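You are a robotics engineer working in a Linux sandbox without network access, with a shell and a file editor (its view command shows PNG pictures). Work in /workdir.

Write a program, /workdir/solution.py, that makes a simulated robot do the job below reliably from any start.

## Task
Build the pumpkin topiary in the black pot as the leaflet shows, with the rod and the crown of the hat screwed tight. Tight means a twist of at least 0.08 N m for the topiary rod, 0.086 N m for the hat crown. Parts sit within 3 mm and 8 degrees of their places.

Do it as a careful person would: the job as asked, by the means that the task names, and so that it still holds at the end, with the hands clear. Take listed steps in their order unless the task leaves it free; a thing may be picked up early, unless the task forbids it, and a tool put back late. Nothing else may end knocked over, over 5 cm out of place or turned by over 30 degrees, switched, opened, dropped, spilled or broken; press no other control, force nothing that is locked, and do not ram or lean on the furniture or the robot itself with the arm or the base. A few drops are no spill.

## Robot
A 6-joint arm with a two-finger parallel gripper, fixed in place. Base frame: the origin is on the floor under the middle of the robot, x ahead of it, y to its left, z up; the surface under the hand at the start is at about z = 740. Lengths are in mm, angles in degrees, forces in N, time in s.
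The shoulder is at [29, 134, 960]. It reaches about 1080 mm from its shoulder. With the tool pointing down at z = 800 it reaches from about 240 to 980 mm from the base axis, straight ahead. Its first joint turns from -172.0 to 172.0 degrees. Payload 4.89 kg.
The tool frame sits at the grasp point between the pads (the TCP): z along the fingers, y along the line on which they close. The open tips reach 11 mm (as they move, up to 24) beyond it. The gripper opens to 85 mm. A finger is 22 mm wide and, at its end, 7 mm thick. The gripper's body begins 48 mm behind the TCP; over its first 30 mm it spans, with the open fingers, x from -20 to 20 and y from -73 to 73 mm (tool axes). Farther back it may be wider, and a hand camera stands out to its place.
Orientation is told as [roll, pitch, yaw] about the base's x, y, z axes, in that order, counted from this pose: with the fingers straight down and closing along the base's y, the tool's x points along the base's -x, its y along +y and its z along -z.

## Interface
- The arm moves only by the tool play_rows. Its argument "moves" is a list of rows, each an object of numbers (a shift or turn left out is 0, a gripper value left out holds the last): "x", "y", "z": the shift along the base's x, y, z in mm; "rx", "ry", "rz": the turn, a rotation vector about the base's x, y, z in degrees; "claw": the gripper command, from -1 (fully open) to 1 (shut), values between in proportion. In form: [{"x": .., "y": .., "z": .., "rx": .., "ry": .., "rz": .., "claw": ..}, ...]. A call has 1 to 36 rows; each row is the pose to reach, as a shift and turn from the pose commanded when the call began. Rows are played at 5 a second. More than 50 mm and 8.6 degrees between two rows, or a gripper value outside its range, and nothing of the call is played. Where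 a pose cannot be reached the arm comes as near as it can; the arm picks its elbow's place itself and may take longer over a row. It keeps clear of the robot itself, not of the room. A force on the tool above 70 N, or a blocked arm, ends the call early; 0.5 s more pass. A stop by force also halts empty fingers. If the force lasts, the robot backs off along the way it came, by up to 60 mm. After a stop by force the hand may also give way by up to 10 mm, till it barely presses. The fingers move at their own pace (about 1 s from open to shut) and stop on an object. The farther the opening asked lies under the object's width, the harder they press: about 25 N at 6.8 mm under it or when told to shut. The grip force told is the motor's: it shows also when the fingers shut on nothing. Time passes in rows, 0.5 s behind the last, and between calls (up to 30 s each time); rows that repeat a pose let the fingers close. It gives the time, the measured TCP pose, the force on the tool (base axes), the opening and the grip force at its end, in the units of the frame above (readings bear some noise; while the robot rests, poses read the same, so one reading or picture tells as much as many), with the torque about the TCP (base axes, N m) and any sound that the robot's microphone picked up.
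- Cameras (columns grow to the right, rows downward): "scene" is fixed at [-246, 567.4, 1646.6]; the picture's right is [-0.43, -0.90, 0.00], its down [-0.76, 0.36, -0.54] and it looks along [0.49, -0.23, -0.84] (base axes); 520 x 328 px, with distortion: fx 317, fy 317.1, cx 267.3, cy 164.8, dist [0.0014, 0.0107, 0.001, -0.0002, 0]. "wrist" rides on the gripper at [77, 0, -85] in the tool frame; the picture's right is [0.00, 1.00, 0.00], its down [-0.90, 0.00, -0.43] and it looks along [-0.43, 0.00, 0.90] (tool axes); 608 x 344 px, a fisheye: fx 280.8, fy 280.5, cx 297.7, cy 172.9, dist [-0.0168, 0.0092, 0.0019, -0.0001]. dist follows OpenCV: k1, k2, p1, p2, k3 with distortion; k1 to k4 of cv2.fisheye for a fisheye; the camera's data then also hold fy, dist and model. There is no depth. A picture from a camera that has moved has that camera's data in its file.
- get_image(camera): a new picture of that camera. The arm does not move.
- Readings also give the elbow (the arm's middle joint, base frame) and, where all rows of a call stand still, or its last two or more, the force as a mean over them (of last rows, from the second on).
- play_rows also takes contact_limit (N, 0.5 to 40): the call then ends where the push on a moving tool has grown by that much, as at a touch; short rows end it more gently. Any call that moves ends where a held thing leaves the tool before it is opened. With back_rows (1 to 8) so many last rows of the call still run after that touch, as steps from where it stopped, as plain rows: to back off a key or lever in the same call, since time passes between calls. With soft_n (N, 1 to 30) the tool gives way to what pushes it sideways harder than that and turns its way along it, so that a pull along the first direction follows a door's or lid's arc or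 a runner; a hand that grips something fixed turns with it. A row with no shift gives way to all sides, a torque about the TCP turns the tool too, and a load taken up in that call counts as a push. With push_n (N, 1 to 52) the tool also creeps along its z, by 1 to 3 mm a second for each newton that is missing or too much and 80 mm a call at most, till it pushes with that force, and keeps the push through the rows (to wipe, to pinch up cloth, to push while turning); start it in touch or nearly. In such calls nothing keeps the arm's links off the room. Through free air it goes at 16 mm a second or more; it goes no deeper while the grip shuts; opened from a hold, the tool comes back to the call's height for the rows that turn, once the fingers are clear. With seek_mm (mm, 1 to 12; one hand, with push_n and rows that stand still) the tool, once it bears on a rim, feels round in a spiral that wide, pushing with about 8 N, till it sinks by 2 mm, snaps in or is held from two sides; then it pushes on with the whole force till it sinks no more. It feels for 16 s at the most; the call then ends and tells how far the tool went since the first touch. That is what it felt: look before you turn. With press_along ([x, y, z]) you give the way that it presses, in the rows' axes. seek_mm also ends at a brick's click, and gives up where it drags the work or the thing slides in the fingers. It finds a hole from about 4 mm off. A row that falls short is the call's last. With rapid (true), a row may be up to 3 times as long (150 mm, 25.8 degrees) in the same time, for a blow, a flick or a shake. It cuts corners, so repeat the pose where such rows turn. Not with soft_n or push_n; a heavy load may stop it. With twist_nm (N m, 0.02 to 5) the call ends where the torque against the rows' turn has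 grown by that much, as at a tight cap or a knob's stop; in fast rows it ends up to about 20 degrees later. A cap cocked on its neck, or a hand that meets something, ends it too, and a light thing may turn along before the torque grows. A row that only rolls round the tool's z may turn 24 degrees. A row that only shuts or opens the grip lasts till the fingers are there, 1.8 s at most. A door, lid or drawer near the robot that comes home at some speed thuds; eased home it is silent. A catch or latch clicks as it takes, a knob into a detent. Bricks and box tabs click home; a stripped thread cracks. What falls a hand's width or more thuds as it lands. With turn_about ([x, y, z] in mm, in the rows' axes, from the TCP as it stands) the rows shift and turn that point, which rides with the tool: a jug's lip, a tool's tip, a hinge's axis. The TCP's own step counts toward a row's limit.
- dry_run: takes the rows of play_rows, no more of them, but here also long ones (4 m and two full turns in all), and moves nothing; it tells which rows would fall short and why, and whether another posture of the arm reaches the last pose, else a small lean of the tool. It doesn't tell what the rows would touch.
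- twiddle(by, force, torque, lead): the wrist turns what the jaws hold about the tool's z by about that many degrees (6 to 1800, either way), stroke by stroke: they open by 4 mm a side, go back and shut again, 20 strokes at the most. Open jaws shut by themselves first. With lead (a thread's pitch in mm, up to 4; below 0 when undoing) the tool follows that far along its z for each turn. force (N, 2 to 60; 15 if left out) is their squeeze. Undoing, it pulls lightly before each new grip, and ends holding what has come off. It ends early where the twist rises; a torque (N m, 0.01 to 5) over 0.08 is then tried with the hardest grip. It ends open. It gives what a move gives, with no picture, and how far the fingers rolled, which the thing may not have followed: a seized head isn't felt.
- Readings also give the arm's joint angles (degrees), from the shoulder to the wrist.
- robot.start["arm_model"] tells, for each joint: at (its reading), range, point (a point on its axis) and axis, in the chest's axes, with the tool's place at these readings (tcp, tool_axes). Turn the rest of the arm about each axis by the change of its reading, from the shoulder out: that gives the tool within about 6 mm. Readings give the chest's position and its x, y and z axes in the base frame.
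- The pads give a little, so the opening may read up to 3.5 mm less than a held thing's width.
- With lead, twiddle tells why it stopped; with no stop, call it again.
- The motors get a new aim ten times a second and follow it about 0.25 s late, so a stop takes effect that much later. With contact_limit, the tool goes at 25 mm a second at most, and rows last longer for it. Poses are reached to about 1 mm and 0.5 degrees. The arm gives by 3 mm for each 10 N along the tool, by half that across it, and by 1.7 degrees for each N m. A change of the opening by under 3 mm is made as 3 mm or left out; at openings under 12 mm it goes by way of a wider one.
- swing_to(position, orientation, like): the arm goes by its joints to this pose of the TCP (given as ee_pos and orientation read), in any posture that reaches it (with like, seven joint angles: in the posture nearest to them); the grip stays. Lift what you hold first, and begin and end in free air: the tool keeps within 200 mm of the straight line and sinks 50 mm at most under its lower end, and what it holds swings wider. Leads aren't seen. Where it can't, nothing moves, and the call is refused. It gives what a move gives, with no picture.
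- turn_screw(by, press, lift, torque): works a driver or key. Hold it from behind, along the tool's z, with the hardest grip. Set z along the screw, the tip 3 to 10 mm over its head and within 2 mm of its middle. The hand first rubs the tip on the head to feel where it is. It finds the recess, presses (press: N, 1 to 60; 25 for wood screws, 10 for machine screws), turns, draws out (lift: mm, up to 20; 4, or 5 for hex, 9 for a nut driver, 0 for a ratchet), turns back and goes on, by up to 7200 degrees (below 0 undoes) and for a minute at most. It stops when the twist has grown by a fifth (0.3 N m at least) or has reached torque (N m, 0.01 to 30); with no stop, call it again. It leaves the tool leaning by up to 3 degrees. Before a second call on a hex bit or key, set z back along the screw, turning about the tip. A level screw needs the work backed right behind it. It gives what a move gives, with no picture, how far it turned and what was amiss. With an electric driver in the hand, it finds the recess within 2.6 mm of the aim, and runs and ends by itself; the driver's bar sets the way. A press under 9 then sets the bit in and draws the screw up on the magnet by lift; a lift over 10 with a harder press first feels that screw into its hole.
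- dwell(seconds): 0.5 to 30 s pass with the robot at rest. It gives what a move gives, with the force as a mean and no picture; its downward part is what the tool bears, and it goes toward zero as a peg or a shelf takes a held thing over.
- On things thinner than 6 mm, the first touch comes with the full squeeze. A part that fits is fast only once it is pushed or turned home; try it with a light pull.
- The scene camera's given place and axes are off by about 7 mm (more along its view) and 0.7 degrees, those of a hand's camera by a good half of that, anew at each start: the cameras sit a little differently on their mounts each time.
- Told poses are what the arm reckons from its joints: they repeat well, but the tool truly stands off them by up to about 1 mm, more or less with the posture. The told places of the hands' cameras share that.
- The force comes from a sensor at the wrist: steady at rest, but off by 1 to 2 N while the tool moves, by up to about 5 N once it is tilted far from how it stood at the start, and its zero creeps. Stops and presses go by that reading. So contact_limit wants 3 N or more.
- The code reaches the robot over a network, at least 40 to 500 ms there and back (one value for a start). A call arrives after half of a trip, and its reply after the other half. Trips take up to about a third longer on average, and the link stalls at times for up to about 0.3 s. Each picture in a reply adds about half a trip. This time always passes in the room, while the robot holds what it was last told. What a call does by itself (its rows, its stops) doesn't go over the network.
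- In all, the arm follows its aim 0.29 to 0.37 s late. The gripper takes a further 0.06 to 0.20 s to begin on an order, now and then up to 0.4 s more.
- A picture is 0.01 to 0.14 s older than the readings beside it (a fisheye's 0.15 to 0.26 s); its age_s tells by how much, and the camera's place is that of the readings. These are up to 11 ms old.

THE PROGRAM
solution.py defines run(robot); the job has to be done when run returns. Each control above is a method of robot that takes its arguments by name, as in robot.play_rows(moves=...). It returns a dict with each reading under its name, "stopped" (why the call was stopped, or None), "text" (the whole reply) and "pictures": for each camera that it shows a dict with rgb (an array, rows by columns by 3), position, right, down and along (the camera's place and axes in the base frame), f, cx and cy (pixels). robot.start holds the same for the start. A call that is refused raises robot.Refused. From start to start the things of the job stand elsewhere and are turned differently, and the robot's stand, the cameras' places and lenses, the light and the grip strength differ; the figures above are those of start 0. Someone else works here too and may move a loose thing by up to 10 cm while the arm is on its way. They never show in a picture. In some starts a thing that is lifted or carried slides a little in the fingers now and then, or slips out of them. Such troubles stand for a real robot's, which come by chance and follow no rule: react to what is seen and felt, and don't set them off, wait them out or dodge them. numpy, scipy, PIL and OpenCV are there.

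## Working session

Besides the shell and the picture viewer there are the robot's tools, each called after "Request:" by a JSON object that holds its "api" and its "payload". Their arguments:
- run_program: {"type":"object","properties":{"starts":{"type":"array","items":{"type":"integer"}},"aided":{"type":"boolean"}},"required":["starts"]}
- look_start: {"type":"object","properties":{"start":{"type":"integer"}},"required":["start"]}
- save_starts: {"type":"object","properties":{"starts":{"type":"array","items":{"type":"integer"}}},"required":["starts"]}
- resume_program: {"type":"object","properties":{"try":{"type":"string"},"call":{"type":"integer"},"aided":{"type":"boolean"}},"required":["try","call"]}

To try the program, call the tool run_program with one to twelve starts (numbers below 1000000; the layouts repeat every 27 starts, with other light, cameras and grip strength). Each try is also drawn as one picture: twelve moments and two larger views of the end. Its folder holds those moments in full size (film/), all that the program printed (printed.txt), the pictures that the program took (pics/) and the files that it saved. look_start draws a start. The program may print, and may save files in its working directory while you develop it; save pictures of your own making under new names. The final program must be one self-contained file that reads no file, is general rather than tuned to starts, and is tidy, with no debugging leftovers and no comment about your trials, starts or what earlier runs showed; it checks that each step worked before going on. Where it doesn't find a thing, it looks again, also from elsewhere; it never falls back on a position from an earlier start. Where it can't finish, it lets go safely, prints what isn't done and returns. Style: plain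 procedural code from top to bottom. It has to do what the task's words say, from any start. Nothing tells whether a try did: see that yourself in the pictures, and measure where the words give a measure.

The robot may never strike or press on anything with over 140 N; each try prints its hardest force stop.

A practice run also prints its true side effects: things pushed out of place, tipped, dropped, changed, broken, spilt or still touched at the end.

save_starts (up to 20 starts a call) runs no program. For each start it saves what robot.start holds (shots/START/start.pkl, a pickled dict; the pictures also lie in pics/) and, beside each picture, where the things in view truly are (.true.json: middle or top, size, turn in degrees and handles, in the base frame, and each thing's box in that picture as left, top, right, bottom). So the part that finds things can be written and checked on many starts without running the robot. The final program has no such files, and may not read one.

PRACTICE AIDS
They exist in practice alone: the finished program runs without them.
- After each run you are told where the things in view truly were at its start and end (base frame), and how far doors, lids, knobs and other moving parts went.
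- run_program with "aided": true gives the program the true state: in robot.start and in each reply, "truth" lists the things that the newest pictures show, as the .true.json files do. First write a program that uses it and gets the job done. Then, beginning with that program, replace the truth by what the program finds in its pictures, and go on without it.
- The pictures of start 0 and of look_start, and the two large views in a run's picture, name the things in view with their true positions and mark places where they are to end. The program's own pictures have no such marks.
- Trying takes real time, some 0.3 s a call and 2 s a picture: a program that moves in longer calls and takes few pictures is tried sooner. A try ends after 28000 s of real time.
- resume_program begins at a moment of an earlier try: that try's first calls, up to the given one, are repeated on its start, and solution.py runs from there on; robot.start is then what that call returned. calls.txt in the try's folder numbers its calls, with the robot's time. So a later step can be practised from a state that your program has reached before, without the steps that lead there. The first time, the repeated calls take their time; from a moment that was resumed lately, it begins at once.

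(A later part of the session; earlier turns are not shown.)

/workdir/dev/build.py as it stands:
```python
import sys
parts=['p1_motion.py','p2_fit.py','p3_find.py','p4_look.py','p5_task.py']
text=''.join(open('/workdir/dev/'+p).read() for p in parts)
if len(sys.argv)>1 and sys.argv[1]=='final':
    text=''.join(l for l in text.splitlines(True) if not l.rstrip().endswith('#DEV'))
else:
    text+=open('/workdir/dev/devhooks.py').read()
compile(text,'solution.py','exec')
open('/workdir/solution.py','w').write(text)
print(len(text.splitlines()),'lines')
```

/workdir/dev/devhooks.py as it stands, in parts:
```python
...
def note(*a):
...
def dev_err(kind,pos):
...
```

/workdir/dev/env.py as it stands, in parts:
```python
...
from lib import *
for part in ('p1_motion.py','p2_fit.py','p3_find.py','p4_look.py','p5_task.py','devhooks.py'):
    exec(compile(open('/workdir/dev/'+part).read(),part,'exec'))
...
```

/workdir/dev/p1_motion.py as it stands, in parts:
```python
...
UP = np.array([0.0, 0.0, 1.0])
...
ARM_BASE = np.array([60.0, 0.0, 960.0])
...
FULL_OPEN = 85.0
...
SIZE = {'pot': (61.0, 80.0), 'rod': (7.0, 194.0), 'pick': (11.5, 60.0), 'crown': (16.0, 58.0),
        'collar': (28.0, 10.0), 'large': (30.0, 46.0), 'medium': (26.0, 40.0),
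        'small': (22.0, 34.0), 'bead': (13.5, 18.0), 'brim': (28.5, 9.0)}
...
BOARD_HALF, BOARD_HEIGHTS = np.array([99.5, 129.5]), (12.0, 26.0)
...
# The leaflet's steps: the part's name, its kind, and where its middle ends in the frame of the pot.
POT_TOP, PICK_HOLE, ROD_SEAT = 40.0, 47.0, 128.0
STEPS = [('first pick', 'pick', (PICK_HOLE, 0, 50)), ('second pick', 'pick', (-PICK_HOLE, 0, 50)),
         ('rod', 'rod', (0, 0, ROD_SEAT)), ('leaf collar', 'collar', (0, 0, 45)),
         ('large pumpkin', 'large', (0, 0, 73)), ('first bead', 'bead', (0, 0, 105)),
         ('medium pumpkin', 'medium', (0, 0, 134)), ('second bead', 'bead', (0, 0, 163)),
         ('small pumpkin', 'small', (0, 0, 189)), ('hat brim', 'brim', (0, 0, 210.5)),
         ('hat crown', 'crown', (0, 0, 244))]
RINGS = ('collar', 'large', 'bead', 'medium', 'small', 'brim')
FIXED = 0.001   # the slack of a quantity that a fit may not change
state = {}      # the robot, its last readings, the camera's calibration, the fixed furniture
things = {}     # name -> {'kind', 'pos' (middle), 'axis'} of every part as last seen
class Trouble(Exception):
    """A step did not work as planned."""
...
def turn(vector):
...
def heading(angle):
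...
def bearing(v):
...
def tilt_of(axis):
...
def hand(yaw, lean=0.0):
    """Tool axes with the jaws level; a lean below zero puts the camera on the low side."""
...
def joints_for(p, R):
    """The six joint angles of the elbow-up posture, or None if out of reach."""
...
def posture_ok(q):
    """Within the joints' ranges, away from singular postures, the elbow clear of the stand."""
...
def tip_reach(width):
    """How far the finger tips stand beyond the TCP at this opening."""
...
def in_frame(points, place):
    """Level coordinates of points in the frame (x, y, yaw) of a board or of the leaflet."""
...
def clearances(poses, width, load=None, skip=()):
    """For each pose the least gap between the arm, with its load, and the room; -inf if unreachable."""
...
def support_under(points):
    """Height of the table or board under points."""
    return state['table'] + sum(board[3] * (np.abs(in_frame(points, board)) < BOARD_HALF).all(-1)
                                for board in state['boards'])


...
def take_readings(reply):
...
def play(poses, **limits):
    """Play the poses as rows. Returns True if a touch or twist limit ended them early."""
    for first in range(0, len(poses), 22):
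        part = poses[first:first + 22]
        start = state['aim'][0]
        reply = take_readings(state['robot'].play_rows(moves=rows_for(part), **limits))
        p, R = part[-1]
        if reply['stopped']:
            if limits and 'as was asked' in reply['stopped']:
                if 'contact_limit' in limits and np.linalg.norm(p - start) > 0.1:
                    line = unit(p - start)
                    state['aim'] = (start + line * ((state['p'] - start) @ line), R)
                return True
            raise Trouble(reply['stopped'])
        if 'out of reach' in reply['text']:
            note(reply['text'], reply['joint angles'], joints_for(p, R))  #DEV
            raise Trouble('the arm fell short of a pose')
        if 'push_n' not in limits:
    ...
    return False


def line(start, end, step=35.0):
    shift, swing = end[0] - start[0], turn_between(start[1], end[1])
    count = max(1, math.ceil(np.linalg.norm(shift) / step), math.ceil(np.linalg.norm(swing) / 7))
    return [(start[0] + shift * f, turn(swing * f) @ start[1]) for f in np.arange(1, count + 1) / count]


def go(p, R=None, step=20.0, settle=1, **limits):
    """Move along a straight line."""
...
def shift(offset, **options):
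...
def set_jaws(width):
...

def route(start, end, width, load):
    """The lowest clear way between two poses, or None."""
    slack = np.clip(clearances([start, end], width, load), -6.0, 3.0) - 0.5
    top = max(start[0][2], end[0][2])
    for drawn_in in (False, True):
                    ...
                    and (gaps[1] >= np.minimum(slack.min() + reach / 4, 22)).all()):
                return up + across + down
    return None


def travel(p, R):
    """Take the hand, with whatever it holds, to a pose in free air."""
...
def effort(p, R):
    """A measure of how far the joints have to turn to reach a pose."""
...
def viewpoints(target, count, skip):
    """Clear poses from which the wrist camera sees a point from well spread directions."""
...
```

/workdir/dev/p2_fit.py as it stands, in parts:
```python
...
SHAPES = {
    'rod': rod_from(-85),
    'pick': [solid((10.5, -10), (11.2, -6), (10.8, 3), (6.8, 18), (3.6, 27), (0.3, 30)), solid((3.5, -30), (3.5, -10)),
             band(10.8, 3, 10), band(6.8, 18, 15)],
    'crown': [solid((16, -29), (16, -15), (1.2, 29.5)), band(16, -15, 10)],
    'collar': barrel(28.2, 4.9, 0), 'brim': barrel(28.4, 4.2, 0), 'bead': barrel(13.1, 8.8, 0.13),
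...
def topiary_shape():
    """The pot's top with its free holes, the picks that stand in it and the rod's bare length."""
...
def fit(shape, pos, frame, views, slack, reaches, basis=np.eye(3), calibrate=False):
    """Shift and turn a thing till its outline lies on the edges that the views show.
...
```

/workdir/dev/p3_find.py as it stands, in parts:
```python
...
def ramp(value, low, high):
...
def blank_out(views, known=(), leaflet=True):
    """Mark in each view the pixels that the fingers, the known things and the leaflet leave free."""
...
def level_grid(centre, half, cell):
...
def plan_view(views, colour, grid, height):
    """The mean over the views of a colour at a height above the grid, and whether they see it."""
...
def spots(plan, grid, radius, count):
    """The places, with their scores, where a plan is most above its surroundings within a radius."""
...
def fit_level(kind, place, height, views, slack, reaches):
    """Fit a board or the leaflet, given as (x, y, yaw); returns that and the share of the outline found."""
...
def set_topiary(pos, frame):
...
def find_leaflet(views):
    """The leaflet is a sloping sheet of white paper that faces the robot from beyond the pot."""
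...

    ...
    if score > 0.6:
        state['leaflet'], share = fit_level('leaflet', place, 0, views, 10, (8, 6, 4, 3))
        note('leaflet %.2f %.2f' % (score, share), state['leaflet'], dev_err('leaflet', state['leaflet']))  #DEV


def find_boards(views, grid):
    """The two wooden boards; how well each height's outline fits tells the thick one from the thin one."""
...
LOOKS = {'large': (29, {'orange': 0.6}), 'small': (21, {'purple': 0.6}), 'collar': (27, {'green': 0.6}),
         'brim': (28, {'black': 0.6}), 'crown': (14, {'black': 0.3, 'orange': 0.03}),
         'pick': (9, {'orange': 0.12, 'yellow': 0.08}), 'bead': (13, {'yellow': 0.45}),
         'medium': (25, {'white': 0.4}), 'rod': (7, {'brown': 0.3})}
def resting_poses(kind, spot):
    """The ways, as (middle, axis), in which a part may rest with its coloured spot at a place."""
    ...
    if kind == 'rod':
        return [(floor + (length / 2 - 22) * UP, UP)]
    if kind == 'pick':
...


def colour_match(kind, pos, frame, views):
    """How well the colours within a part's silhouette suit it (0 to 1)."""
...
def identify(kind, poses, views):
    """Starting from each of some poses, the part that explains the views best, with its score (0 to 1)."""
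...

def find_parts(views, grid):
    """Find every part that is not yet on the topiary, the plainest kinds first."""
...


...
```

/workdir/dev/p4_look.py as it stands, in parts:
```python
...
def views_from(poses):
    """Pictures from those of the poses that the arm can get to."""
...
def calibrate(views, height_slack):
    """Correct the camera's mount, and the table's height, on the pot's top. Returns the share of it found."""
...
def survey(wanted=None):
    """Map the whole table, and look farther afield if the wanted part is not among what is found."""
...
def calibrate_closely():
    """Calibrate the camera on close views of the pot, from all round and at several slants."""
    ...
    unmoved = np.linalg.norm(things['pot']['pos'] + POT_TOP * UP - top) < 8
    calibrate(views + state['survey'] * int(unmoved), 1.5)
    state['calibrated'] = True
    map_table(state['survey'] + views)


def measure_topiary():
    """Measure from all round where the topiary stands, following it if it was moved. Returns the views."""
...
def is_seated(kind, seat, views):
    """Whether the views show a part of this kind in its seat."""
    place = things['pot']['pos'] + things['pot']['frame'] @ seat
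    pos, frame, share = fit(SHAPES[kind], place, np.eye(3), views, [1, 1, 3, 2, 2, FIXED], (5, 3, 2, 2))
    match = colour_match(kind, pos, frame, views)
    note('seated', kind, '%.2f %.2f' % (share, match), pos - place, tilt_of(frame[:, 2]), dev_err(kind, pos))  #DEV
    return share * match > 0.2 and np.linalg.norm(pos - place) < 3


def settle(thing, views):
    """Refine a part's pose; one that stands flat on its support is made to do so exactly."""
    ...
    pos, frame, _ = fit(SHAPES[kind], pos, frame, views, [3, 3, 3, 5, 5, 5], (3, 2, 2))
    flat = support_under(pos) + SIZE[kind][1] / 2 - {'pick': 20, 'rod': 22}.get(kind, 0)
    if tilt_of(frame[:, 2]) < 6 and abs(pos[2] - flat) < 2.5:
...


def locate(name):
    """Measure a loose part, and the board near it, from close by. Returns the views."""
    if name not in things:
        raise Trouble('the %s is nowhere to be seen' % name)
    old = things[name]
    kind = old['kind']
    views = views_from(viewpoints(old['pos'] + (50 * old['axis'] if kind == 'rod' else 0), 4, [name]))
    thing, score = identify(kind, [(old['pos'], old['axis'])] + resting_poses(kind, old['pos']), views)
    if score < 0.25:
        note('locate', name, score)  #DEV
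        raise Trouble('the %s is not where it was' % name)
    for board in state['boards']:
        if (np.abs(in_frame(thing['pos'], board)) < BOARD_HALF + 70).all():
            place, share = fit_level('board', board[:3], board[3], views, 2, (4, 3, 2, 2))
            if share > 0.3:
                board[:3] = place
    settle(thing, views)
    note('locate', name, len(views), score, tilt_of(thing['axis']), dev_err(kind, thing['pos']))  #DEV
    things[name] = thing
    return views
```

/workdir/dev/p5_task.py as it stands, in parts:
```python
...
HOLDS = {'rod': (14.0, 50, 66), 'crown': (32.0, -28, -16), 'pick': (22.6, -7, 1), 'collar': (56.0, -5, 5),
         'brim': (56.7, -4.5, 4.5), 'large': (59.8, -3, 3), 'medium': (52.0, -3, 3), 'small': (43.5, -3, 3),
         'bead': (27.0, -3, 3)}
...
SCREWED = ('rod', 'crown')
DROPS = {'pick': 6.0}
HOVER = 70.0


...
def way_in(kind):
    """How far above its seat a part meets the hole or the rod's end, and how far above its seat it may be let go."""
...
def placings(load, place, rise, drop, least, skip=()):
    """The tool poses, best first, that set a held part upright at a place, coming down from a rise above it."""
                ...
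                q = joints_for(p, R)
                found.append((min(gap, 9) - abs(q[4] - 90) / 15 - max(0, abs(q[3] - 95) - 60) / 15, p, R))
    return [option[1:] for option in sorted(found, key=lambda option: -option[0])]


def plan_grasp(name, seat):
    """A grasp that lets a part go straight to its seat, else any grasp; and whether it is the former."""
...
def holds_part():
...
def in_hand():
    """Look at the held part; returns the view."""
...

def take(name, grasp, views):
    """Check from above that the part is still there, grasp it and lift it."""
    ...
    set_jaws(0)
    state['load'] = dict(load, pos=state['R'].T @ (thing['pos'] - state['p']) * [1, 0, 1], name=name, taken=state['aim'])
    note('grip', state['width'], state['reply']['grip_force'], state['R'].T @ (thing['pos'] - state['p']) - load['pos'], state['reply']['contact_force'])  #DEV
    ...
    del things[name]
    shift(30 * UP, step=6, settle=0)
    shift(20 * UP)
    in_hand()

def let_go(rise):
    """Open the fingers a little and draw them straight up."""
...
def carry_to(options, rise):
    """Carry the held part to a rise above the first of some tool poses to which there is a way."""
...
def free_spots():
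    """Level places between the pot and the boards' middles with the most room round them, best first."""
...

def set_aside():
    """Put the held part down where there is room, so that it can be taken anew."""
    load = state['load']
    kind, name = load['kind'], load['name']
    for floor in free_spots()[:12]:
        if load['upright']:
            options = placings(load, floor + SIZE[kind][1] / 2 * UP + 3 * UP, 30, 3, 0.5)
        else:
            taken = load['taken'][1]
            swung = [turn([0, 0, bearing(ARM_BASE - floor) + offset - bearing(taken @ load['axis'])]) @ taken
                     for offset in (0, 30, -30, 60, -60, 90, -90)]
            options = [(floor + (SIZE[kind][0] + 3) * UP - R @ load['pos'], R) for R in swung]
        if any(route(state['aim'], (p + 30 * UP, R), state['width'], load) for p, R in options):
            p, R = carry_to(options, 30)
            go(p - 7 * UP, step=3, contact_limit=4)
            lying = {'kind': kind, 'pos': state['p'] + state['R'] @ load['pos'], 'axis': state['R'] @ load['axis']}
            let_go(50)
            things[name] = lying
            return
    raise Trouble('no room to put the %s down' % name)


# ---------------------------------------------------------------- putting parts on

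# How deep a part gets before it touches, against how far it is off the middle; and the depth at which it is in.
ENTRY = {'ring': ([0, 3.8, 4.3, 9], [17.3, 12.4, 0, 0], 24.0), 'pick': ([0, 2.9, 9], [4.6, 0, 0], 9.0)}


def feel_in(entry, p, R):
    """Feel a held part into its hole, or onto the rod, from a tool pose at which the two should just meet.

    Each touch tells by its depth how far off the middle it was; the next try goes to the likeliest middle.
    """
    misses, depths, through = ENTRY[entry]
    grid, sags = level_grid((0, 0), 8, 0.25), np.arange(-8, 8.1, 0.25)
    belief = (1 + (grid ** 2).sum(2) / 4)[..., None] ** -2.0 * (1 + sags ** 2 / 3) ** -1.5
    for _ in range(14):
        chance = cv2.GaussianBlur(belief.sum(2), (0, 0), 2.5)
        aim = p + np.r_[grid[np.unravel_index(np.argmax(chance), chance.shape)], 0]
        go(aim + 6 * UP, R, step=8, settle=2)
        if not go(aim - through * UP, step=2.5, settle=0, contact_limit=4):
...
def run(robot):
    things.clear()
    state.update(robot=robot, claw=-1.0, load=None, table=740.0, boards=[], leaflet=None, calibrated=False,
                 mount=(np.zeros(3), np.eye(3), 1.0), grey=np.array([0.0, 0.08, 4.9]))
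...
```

```bash
cd /workdir/dev; cp -r /workdir/dev /workdir/dev_bak1 2>/dev/null; python3 - <<'EOF'
import re
def sub(path, old, new):
    s=open(path).read()
    assert s.count(old)==1,(path,old,s.count(old))
    open(path,'w').write(s.replace(old,new))

# ---- p1
sub('p1_motion.py',"if limits and 'as was asked' in reply['stopped']:","if limits and 'asked' in reply['stopped']:")
sub('p1_motion.py','''    """Height of the table or board under points."""
    return state['table'] + sum(board[3] * (np.abs(in_frame(points, board)) < BOARD_HALF).all(-1)
                                for board in state['boards'])
''','''    """Height of the table, the board or the pot under points."""
    boards = sum(board[3] * (np.abs(in_frame(points, board)) < BOARD_HALF).all(-1) for board in state['boards'])
    over_pot = np.linalg.norm(points[..., :2] - things['pot']['pos'][:2], axis=-1) < SIZE['pot'][0]
    return state['table'] + np.maximum(boards, SIZE['pot'][1] * over_pot)
''')
sub('p1_motion.py','''def route(start, end, width, load):
    """The lowest clear way between two poses, or None."""
''','''def kept_low(start, across, end, width, load):
    """A level way across, lowered wherever there is room and the pot is far, so that a load cannot fall far."""
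    heights = np.arange(across[0][0][2], min(start[0][2], end[0][2]) - 1, -15)
    poses, lows = [start] + across, []
    for p, R in poses:
        clear = clearances([(np.r_[p[:2], z], R) for z in heights], width, load) > 22
        far = np.linalg.norm((p - things['pot']['pos'])[:2]) > 170
        lows.append(heights[max(0, far * np.cumprod(clear).sum() - 1)])
    way = [start] + [(np.r_[p[:2], max(lows[max(0, i - 1):i + 2])], R) for i, (p, R) in enumerate(poses)] + [end]
    return [pose for a, b in zip(way, way[1:]) for pose in line(a, b, 28)]


def route(start, end, width, load):
    """The lowest clear way between two poses, or None."""
''')
sub('p1_motion.py','''                return up + across + down
''','''                return kept_low(start, across, end, width, load) if load and not drawn_in else up + across + down
''')
sub('p1_motion.py',"math.ceil(np.linalg.norm(swing) / 7))","math.ceil(np.linalg.norm(swing) / 7.9))")

# ---- p3
sub('p3_find.py','''        state['leaflet'], share = fit_level('leaflet', place, 0, views, 10, (8, 6, 4, 3))
        note('leaflet %.2f %.2f' % (score, share), state['leaflet'], dev_err('leaflet', state['leaflet']))  #DEV
''','''        place, share = fit_level('leaflet', place, 0, views, 10, (8, 6, 4, 3))
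        note('leaflet %.2f %.2f' % (score, share), place, dev_err('leaflet', place))  #DEV
        if share > state['leaflet share']:
            state['leaflet'], state['leaflet share'] = place, share
''')
s=open('p3_find.py').read()
i=s.index('def find_parts(views, grid):'); 
s=s[:i]+'''def candidates(kind, views, grid, count):
    """The likeliest parts of a kind on the grid, apart from all known things, best first with their scores."""
    radius, colour = LOOKS[kind][0], next(iter(LOOKS[kind][1]))
    like_pot = colour in ('green', 'black', 'brown')
    blank_out(views, [thing for name, thing in things.items() if name != 'pot' or like_pot])
    rises = {'pick': [14], 'crown': [24], 'rod': [40, 70, 100, 130, 155]}.get(kind, [SIZE[kind][1] / 2 + 3])
    plan = np.mean([plan_view(views, colour, grid, support_under(grid) + rise)[0] for rise in rises], 0)
    found = [identify(kind, resting_poses(kind, spot), views) for spot, score in spots(plan, grid, radius, count) if score > 0.08]
    return sorted((option for option in found if option[0] and is_apart(option[0])), key=lambda option: -option[1])


def is_apart(thing):
    return all(np.linalg.norm(thing['pos'] - other['pos']) > 18 for other in things.values())


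def map_table(views):
    """Find the leaflet, the boards and the loose parts afresh, the plainest kinds first."""
    for name in [name for name, thing in things.items() if name != 'pot' and 'seat' not in thing]:
        del things[name]
    grid = level_grid(things['pot']['pos'], 620, 4)
    if state['leaflet share'] < 0.4:
        find_leaflet(views)
    find_boards(views, grid)
    for kind in LOOKS:
        names = [name for name, wanted, _ in STEPS if wanted == kind and name not in things]
        found = candidates(kind, views, grid, len(names) + 2) if names else []
        names and note(kind, ['%.2f' % f[1] for f in found], [dev_err(kind, f[0]['pos']) for f in found[:len(names)]])  #DEV
        for thing, score in found:
            if names and score > 0.22 and is_apart(thing):
                things[names.pop(0)] = thing
'''
open('p3_find.py','w').write(s)

# ---- p4
sub('p4_look.py','''    calibrate(views + state['survey'] * int(unmoved), 1.5)
''','''    both, height = views + state['survey'] * int(unmoved), state['table']
    calibrate(both, 3.0)
    if abs(state['table'] - height) < 3:
        things['pot']['pos'][2] = height + POT_TOP
        calibrate(both, FIXED)
''')
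sub('p4_look.py',"return share * match > 0.2 and np.linalg.norm(pos - place) < 3","return share * match > (0.22 if kind in RINGS else 0.33) and np.linalg.norm(pos - place) < 3")
s=open('p4_look.py').read()
i=s.index('def locate(name):')
s=s[:i]+'''def locate(name):
    """Measure a loose part, and the board near it, from close by, following it if it was moved."""
    if name not in things:
        raise Trouble('the %s is nowhere to be seen' % name)
    for least in (0.45, 0.36, 0.28):
        old = things[name]
        kind = old['kind']
        views = views_from(viewpoints(old['pos'] + (50 * old['axis'] if kind == 'rod' else 0), 4, [name]))
        del things[name]
        found = [identify(kind, [(old['pos'], old['axis'])] + resting_poses(kind, old['pos']), views)]
        if views and found[0][1] < 0.62:
            found += candidates(kind, views, level_grid(old['pos'], 130, 2), 2)
        thing, score = max(found, key=lambda option: option[1])
        things[name] = thing if score > 0.22 else old
        note('locate', name, len(views), [f[1] for f in found], thing and (tilt_of(thing['axis']), thing['pos'] - old['pos'], dev_err(kind, thing['pos'])))  #DEV
        if score < 0.22:
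            break
        if score > least and np.linalg.norm(thing['pos'] - old['pos']) < 25:
            for board in state['boards']:
                if (np.abs(in_frame(thing['pos'], board)) < BOARD_HALF + 70).all():
                    place, share = fit_level('board', board[:3], board[3], views, 2, (4, 3, 2, 2))
                    board[:3] = place if share > 0.3 else board[:3]
            settle(thing, views)
            return
    raise Trouble('the %s is not where it was' % name)
'''
open('p4_look.py','w').write(s)

# ---- p5
sub('p5_task.py',"found.append((min(gap, 9) - abs(q[4] - 90) / 15 - max(0, abs(q[3] - 95) - 60) / 15, p, R))",
 "strain = abs(q[4] - 90) + max(0, abs(q[3] - 95) - 60)\n                found.append((min(gap, 9) - strain / 15 - effort(p, R) / 80, p, R))")
sub('p5_task.py',"def take(name, grasp, views):","def take(name, grasp):")
sub('p5_task.py','''    shift(30 * UP, step=6, settle=0)
    shift(20 * UP)
''','''    shift(28 * UP, step=6, settle=0)
    shift(14 * UP)
''')
s=open('p5_task.py').read()
i=s.index('def set_aside():'); 
s=s[:i]+'''def set_aside():
    """Put the held part down where there is room, the rod into its hole, so that it can be taken anew."""
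    load = state['load']
    kind, name = load['kind'], load['name']
    if kind == 'rod':
        p, R = carry_to(placings(load, state['rod stand'], ROD_SUNK, 0, 1.0), ROD_SUNK + 20)
        feel_in('ring', p, R, ROD_SUNK)
        slide_home(p[2], 0)
        let_go(80)
        things[name] = {'kind': kind, 'pos': state['rod stand'], 'axis': UP}
        return
    for floor in free_spots()[:12]:
        if load['upright']:
            options = placings(load, floor + SIZE[kind][1] / 2 * UP + 3 * UP, 30, 3, 0.5)
        else:
            taken = load['taken']
            swung = [turn([0, 0, bearing(ARM_BASE - floor) + offset - bearing(taken @ load['axis'])]) @ taken
                     for offset in (0, 30, -30, 60, -60, 90, -90)]
            options = [(floor + (SIZE[kind][0] + 3) * UP - R @ load['pos'], R) for R in swung]
        if any(route(state['aim'], (p + 30 * UP, R), state['width'], load) for p, R in options):
            p, R = carry_to(options, 30)
            go(p - 7 * UP, step=3, contact_limit=4)
            lying = {'kind': kind, 'pos': state['p'] + state['R'] @ load['pos'], 'axis': state['R'] @ load['axis']}
            let_go(50)
            things[name] = lying
            return
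    raise Trouble('no room to put the %s down' % name)


# ---------------------------------------------------------------- putting parts on

# How deep a part gets before it touches, against how far it is off the middle.
ENTRY = {'ring': ([0, 3.8, 4.3, 9], [17.3, 12.4, 0, 0]), 'pick': ([0, 2.9, 9], [4.6, 0, 0])}


def feel_in(entry, p, R, rise):
    """Feel a held part into its hole, or onto the rod; they should meet at a rise above the tool's last pose.

    Each touch tells by its depth how far off the middle it was; the next try goes to the likeliest middle.
    """
    misses, depths = ENTRY[entry]
    top, through = p + rise * UP, min(depths[0] + 1.8, rise - 1.5)
    grid, sags = level_grid((0, 0), 9, 0.25), np.arange(-8, 8.1, 0.25)
    belief = (1 + (grid ** 2).sum(2) / 4)[..., None] ** -2.0 * (1 + sags ** 2 / 3) ** -1.5
    for _ in range(14):
        chance = cv2.GaussianBlur(belief.sum(2), (0, 0), 2.5)
        aim = top + np.r_[grid[np.unravel_index(np.argmax(chance), chance.shape)], 0]
        go(aim + 6 * UP, R, step=8, settle=2)
        go(aim - (through + 3) * UP, step=2.5, settle=0, contact_limit=4)
        if state['p'][2] < top[2] - through:
            note('in at', state['p'] - top)  #DEV
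            return
        note('touch', aim - top, state['p'] - top, state['reply']['contact_force'])  #DEV
        miss = np.linalg.norm(grid - (state['p'] - top)[:2], axis=2)[..., None]
        error = (top - state['p'])[2] - np.interp(miss, misses, depths) - sags
        belief *= (0.03 + ramp(miss, 0.5, 1.4)) * (0.03 + np.exp(-(error / 0.8) ** 2))
        go(np.r_[state['aim'][0][:2], top[2] + 6], step=8, settle=0)
    raise Trouble('the %s does not find its way in' % state['load']['name'])


def slide_home(height, drop):
    """Lower the held part till it bears with the TCP near a height, giving way to the side where it jams."""
    for _ in range(8):
        if not go(np.r_[state['aim'][0][:2], height - 9], step=5, contact_limit=7):
            raise Trouble('the %s meets no seat' % state['load']['name'])
        note('slid to %.1f' % (state['p'][2] - height), state['reply']['contact_force'])  #DEV
        if state['p'][2] < height + drop + 2:
            return
        pressed = np.array(state['reply']['contact_force'])
        shift(3 * UP)
        side = (pressed - state['reply']['contact_force']) * [1, 1, 0]
        shift(side / max(np.linalg.norm(side), 1.0) + UP)
    raise Trouble('the %s jams on its way down' % state['load']['name'])


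def twist(step, rows, **limits):
    """Turn the hand clockwise, pressing enough to keep the pot still. Returns True if the twist limit ended it."""
    p, R = state['aim']
    return play([(p, turn([0, 0, -step * max(0, i)]) @ R) for i in range(-1, rows + 1)], push_n=6, **limits)


def start_thread(p, R):
    """Press the held part lightly onto its thread and turn it till a light pull no longer lifts it."""
    for offset in [np.zeros(3)] + [3 * heading(angle) for angle in range(0, 360, 72)]:
        travel(p + offset + 12 * UP, R)
        if not go(p + offset - 8 * UP, step=2, contact_limit=4):
            break
        note('thread touch', state['p'] - p)  #DEV
        twist(15, 10)
        twist(15, 10)
        note('turned', state['p'] - p, state['reply']['contact_force'])  #DEV
        if shift(8 * UP, step=1.5, contact_limit=4):
            note('holds', state['p'] - p, state['reply']['contact_force'])  #DEV
            return
    raise Trouble('the thread of the %s does not take' % state['load']['name'])


def grip_anew(p, width):
    """Open the fingers, wind the wrist back and grip the screwed part again."""
    set_jaws(width + 12)
    go(p)
    R = state['aim'][1]
    back = joints_for(p, R)[5] + 150
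    level = hand(bearing(-R[:, 0]))
    play([(p, turn([0, 0, back * f]) @ level) for f in np.r_[np.linspace(0, 1, 16), 1, 1]])
    set_jaws(0)
    if abs(state['width'] - width) > 4:
        raise Trouble('the fingers do not find the part that is to be screwed')


def screw_tight(name):
    """Turn a part whose thread has taken, grip by grip, till the twist at the wrist passes TIGHT."""
    thing = things[name]
    width, foot = HOLDS[thing['kind']][0], SCREW_GRIPS[thing['kind']]
    p = thing['pos'] + (foot + tip_reach(width)) * UP
    if np.linalg.norm(state['p'] - p) > 15:
        yaws = sorted(range(0, 360, 30), key=lambda yaw: not posture_ok(joints_for(p + HOVER * UP, hand(yaw))))
        travel(p + HOVER * UP, hand(yaws[0]))
        go(p, step=5, contact_limit=7)
    for _ in range(14):
        grip_anew(p, width)
        bears = twist(7.5, 20, twist_nm=0.05) or twist(7.5, 20, twist_nm=0.05)
        note('stroke', bears, state['p'] - p, state['reply']['joint angles'][-1], state['reply']['wrist_torque'][2], dev_screw(name))  #DEV
        if bears:
            grip_anew(p, width)
            if twist(1.5, 20, twist_nm=TIGHT):
                note('tight', state['reply']['joint angles'][-1], state['reply']['wrist_torque'][2], dev_screw(name))  #DEV
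                twist(1.5, 3)
                note('nudged', state['reply']['joint angles'][-1], state['reply']['wrist_torque'][2], dev_screw(name))  #DEV
                thing['tight'] = True
                let_go(70)
                return
    raise Trouble('the %s does not get tight' % name)


def put_on(seat):
    """Carry the held part to the topiary and bring it to its seat."""
    load = state['load']
    kind, name = load['kind'], load['name']
    rise, drop = way_in(kind)
    for _ in range(3):
        pot = things['pot']
        options = placings(load, pot['pos'] + pot['frame'] @ seat, rise, drop, 1.0)
        if kind in SCREWED:
            options = [(p, R) for p, R in options if joints_for(p, R)[5] < -135]
        p, R = carry_to(options, rise + 20)
        pos, _, share = fit(topiary_shape(), pot['pos'], pot['frame'], [in_hand()], [2, 2, FIXED, FIXED, FIXED, 2], (6, 4, 2))
        note('over pot %.2f' % share, pos - pot['pos'], joints_for(p, R))  #DEV
        if share > 0.2 and np.linalg.norm(pos - pot['pos']) < 3:
            break
        measure_topiary()
        if np.linalg.norm(things['pot']['pos'] - pot['pos']) < 2:
            carry_to([(p, R)], rise + 20)
            break
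    if kind in SCREWED:
        start_thread(p + rise * UP, R)
        state['load'] = None
        things[name] = {'kind': kind, 'pos': pot['pos'] + pot['frame'] @ seat, 'axis': UP, 'seat': np.array(seat, float)}
    else:
        feel_in('pick' if kind == 'pick' else 'ring', p, R, rise)
        slide_home(p[2], drop)
        let_go(rise + 30)


# ---------------------------------------------------------------- the job

def draw_up():
    """Draw the hand straight up, clear of everything; a held part that does not come along is let go."""
    p, R = state['aim']
    for height in state['table'] + np.array([345, 300, 220, 150]):
        if height > p[2] and posture_ok(joints_for(np.r_[p[:2], height], R)):
            near_pot = np.linalg.norm((p - things['pot']['pos'])[:2]) < 90 if 'pot' in things else False
            if state['load'] and not near_pot:
                return
            if state['load'] and go(np.r_[p[:2], height], step=5, contact_limit=4):
                let_go(1)
            go(np.r_[p[:2], height], step=10)
            return


def recover():
    """After a trouble, get the hand clear and empty."""
    take_readings(state['robot'].dwell(seconds=1))
    if not holds_part():
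        state['load'] = None
        set_jaws(min(max(state['width'], FULL_OPEN * (1 - state['claw']) / 2) + 10, FULL_OPEN))
    draw_up()
    if state['load']:
        set_aside()
    set_jaws(FULL_OPEN)


def fetch(name, seat):
    """Take a part in a grasp that lets it go to its seat, if need be after setting it down elsewhere."""
    for _ in range(3):
        locate(name)
        if name == 'rod' and tilt_of(things[name]['axis']) < 6:
            state['rod stand'] = things[name]['pos']
        grasp, direct = plan_grasp(name, seat)
        take(name, grasp)
        if direct:
            return
        set_aside()
    raise Trouble('the %s offers no good grasp' % name)


def confirm(name, kind, seat):
    """Look whether a part is in its seat, and if so count it to the topiary."""
    if not is_seated(kind, seat, measure_topiary()):
        return False
    things[name] = dict(things.get(name, {}), kind=kind, axis=UP, seat=np.array(seat, float))
    set_topiary(things['pot']['pos'], things['pot']['frame'])
    return True


def do_step(name, kind, seat, afresh):
    """One attempt at a step of the leaflet; afresh, nothing that was seen before is relied on."""
    if afresh and state['brought'] == name and kind not in SCREWED and confirm(name, kind, seat):
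        return
    if afresh:
        survey(name)
        if not state['calibrated']:
            calibrate_closely()
    if 'seat' not in things.get(name, {}):
        fetch(name, seat)
        state['brought'] = name
        put_on(seat)
    elif afresh:
        measure_topiary()
    if kind in SCREWED:
        screw_tight(name)
    if not confirm(name, kind, seat):
        raise Trouble('the %s is not in its seat' % name)


def run(robot):
    things.clear()
    state.update({'robot': robot, 'claw': -1.0, 'load': None, 'table': 740.0, 'boards': [], 'leaflet': None,
                  'leaflet share': 0.0, 'calibrated': False, 'brought': None,
                  'mount': (np.zeros(3), np.eye(3), 1.0), 'grey': np.array([0.0, 0.08, 4.9])})
    take_readings(robot.start)
    go(np.r_[state['p'][:2], state['table'] + 360])
    for number, (name, kind, seat) in enumerate(STEPS):
        for attempt in range(5):
            try:
                if attempt:
                    recover()
                do_step(name, kind, seat, afresh=attempt > 0 or number == 0)
                note('DONE', name)  #DEV
                break
            except (Trouble, robot.Refused) as trouble:
                note('TROUBLE', str(trouble))  #DEV
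        else:
            recover()
            print('Not done: ' + ', '.join(step[0] for step in STEPS[number:]))
            return
    draw_up()
    print('The topiary is built.')
'''
s=s.replace("name=name, taken=state['aim'])","name=name, taken=state['R'])")
s=s.replace("HOVER = 70.0\n","SCREW_GRIPS = {'rod': 46.0, 'crown': -24.0}     # where the finger tips are on a screwed part, above its middle\nTIGHT = 0.115\nHOVER = 70.0\n")
open('p5_task.py','w').write(s)
sub('p1_motion.py',"POT_TOP, PICK_HOLE, ROD_SEAT = 40.0, 47.0, 128.0","POT_TOP, PICK_HOLE, ROD_SEAT, ROD_SUNK = 40.0, 47.0, 128.0, 22.0")
for f in ('p3_find.py','p4_look.py'):
    s=open(f).read().replace("SIZE[kind][1] / 2 - {'pick': 20, 'rod': 22}","SIZE[kind][1] / 2 - {'pick': 20, 'rod': ROD_SUNK}").replace("(length / 2 - 22) * UP","(length / 2 - ROD_SUNK) * UP"); open(f,'w').write(s)
sub('p4_look.py','''    place = things['pot']['pos'] + things['pot']['frame'] @ seat
    pos, frame, share = fit(SHAPES[kind], place''','''    place = things['pot']['pos'] + things['pot']['frame'] @ seat
    dev_next(kind, seat, views)  #DEV
    pos, frame, share = fit(SHAPES[kind], place''')
open('devhooks.py','a').write('''
def dev_screw(name):
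    if not state['robot'].start.get('truth'): return ''
    T={t['name']:t for t in state['robot'].get_image(camera='scene')['truth']}
    try:
        a,b=T['topiary pot'],T['topiary rod' if name=='rod' else 'hat crown']
        return 'pot',a['centre'][:2],a['yaw'],'z',b['centre'][2],'rel',(b['yaw']-a['yaw'])%360
    except KeyError: return 'hidden'
def dev_next(kind,seat,views):
    i=[s[2] for s in STEPS].index(seat)
    if i+1<len(STEPS):
        _,k,s=STEPS[i+1]
        pos,frame,share=fit(SHAPES[k],things['pot']['pos']+things['pot']['frame']@s,np.eye(3),views,[1,1,3,2,2,FIXED],(5,3,2,2))
        note('absent',k,share,colour_match(k,pos,frame,views))
''')
sub('env.py',"calibrated=False,","calibrated=False, **{'leaflet share':0.0},")
EOF
sed -i "s/calibrated=False, \*\*{'leaflet share':0.0}, mount=(np.zeros(3), np.eye(3), 1.0), grey=np.array(\[0.0, 0.08, 4.9\]),width=85.0)/calibrated=False, mount=(np.zeros(3), np.eye(3), 1.0), grey=np.array([0.0, 0.08, 4.9]),width=85.0, **{'leaflet share':0.0})/" env.py; cd ..; python3 dev/build.py; cd dev; timeout 500 python3 t1.py 0,8 pick,rod,collar,large,bead,medium,small,brim,crown 2>&1 | tail -20
```

```text
1502 lines

== 0 pick t104 ASIDE l-112 s8 o37 n0 | pick t103 ASIDE l96 s7 o14 n0 | rod t0  l0 s0 o28 n42 | collar t17  l-40 s23 o70 n13 | large t0  l-40 s40 o74 n25 | bead t0  l32 s32 o41 n43 | medium t0  l-32 s32 o66 n41 | bead t0  l-32 s32 o41 n41 | small t0  l0 s0 o58 n42 | brim t20  l0 s20 o71 n42 | crown t0  l0 s0 o46 n42 | 
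== 8 pick t104  l-64 s40 o37 n18 | pick t0  l0 s0 o37 n42 | rod t0  l0 s0 o28 n42 | collar t0  l-40 s40 o70 n11 | large t0  l-40 s40 o74 n18 | bead t0  l32 s32 o41 n32 | medium t82  l-56 s26 o66 n27 | bead t0  l32 s32 o41 n32 | small t0  l0 s0 o58 n42 | brim t0  l0 s0 o71 n42 | crown t0  l0 s0 o46 n42 | 
```

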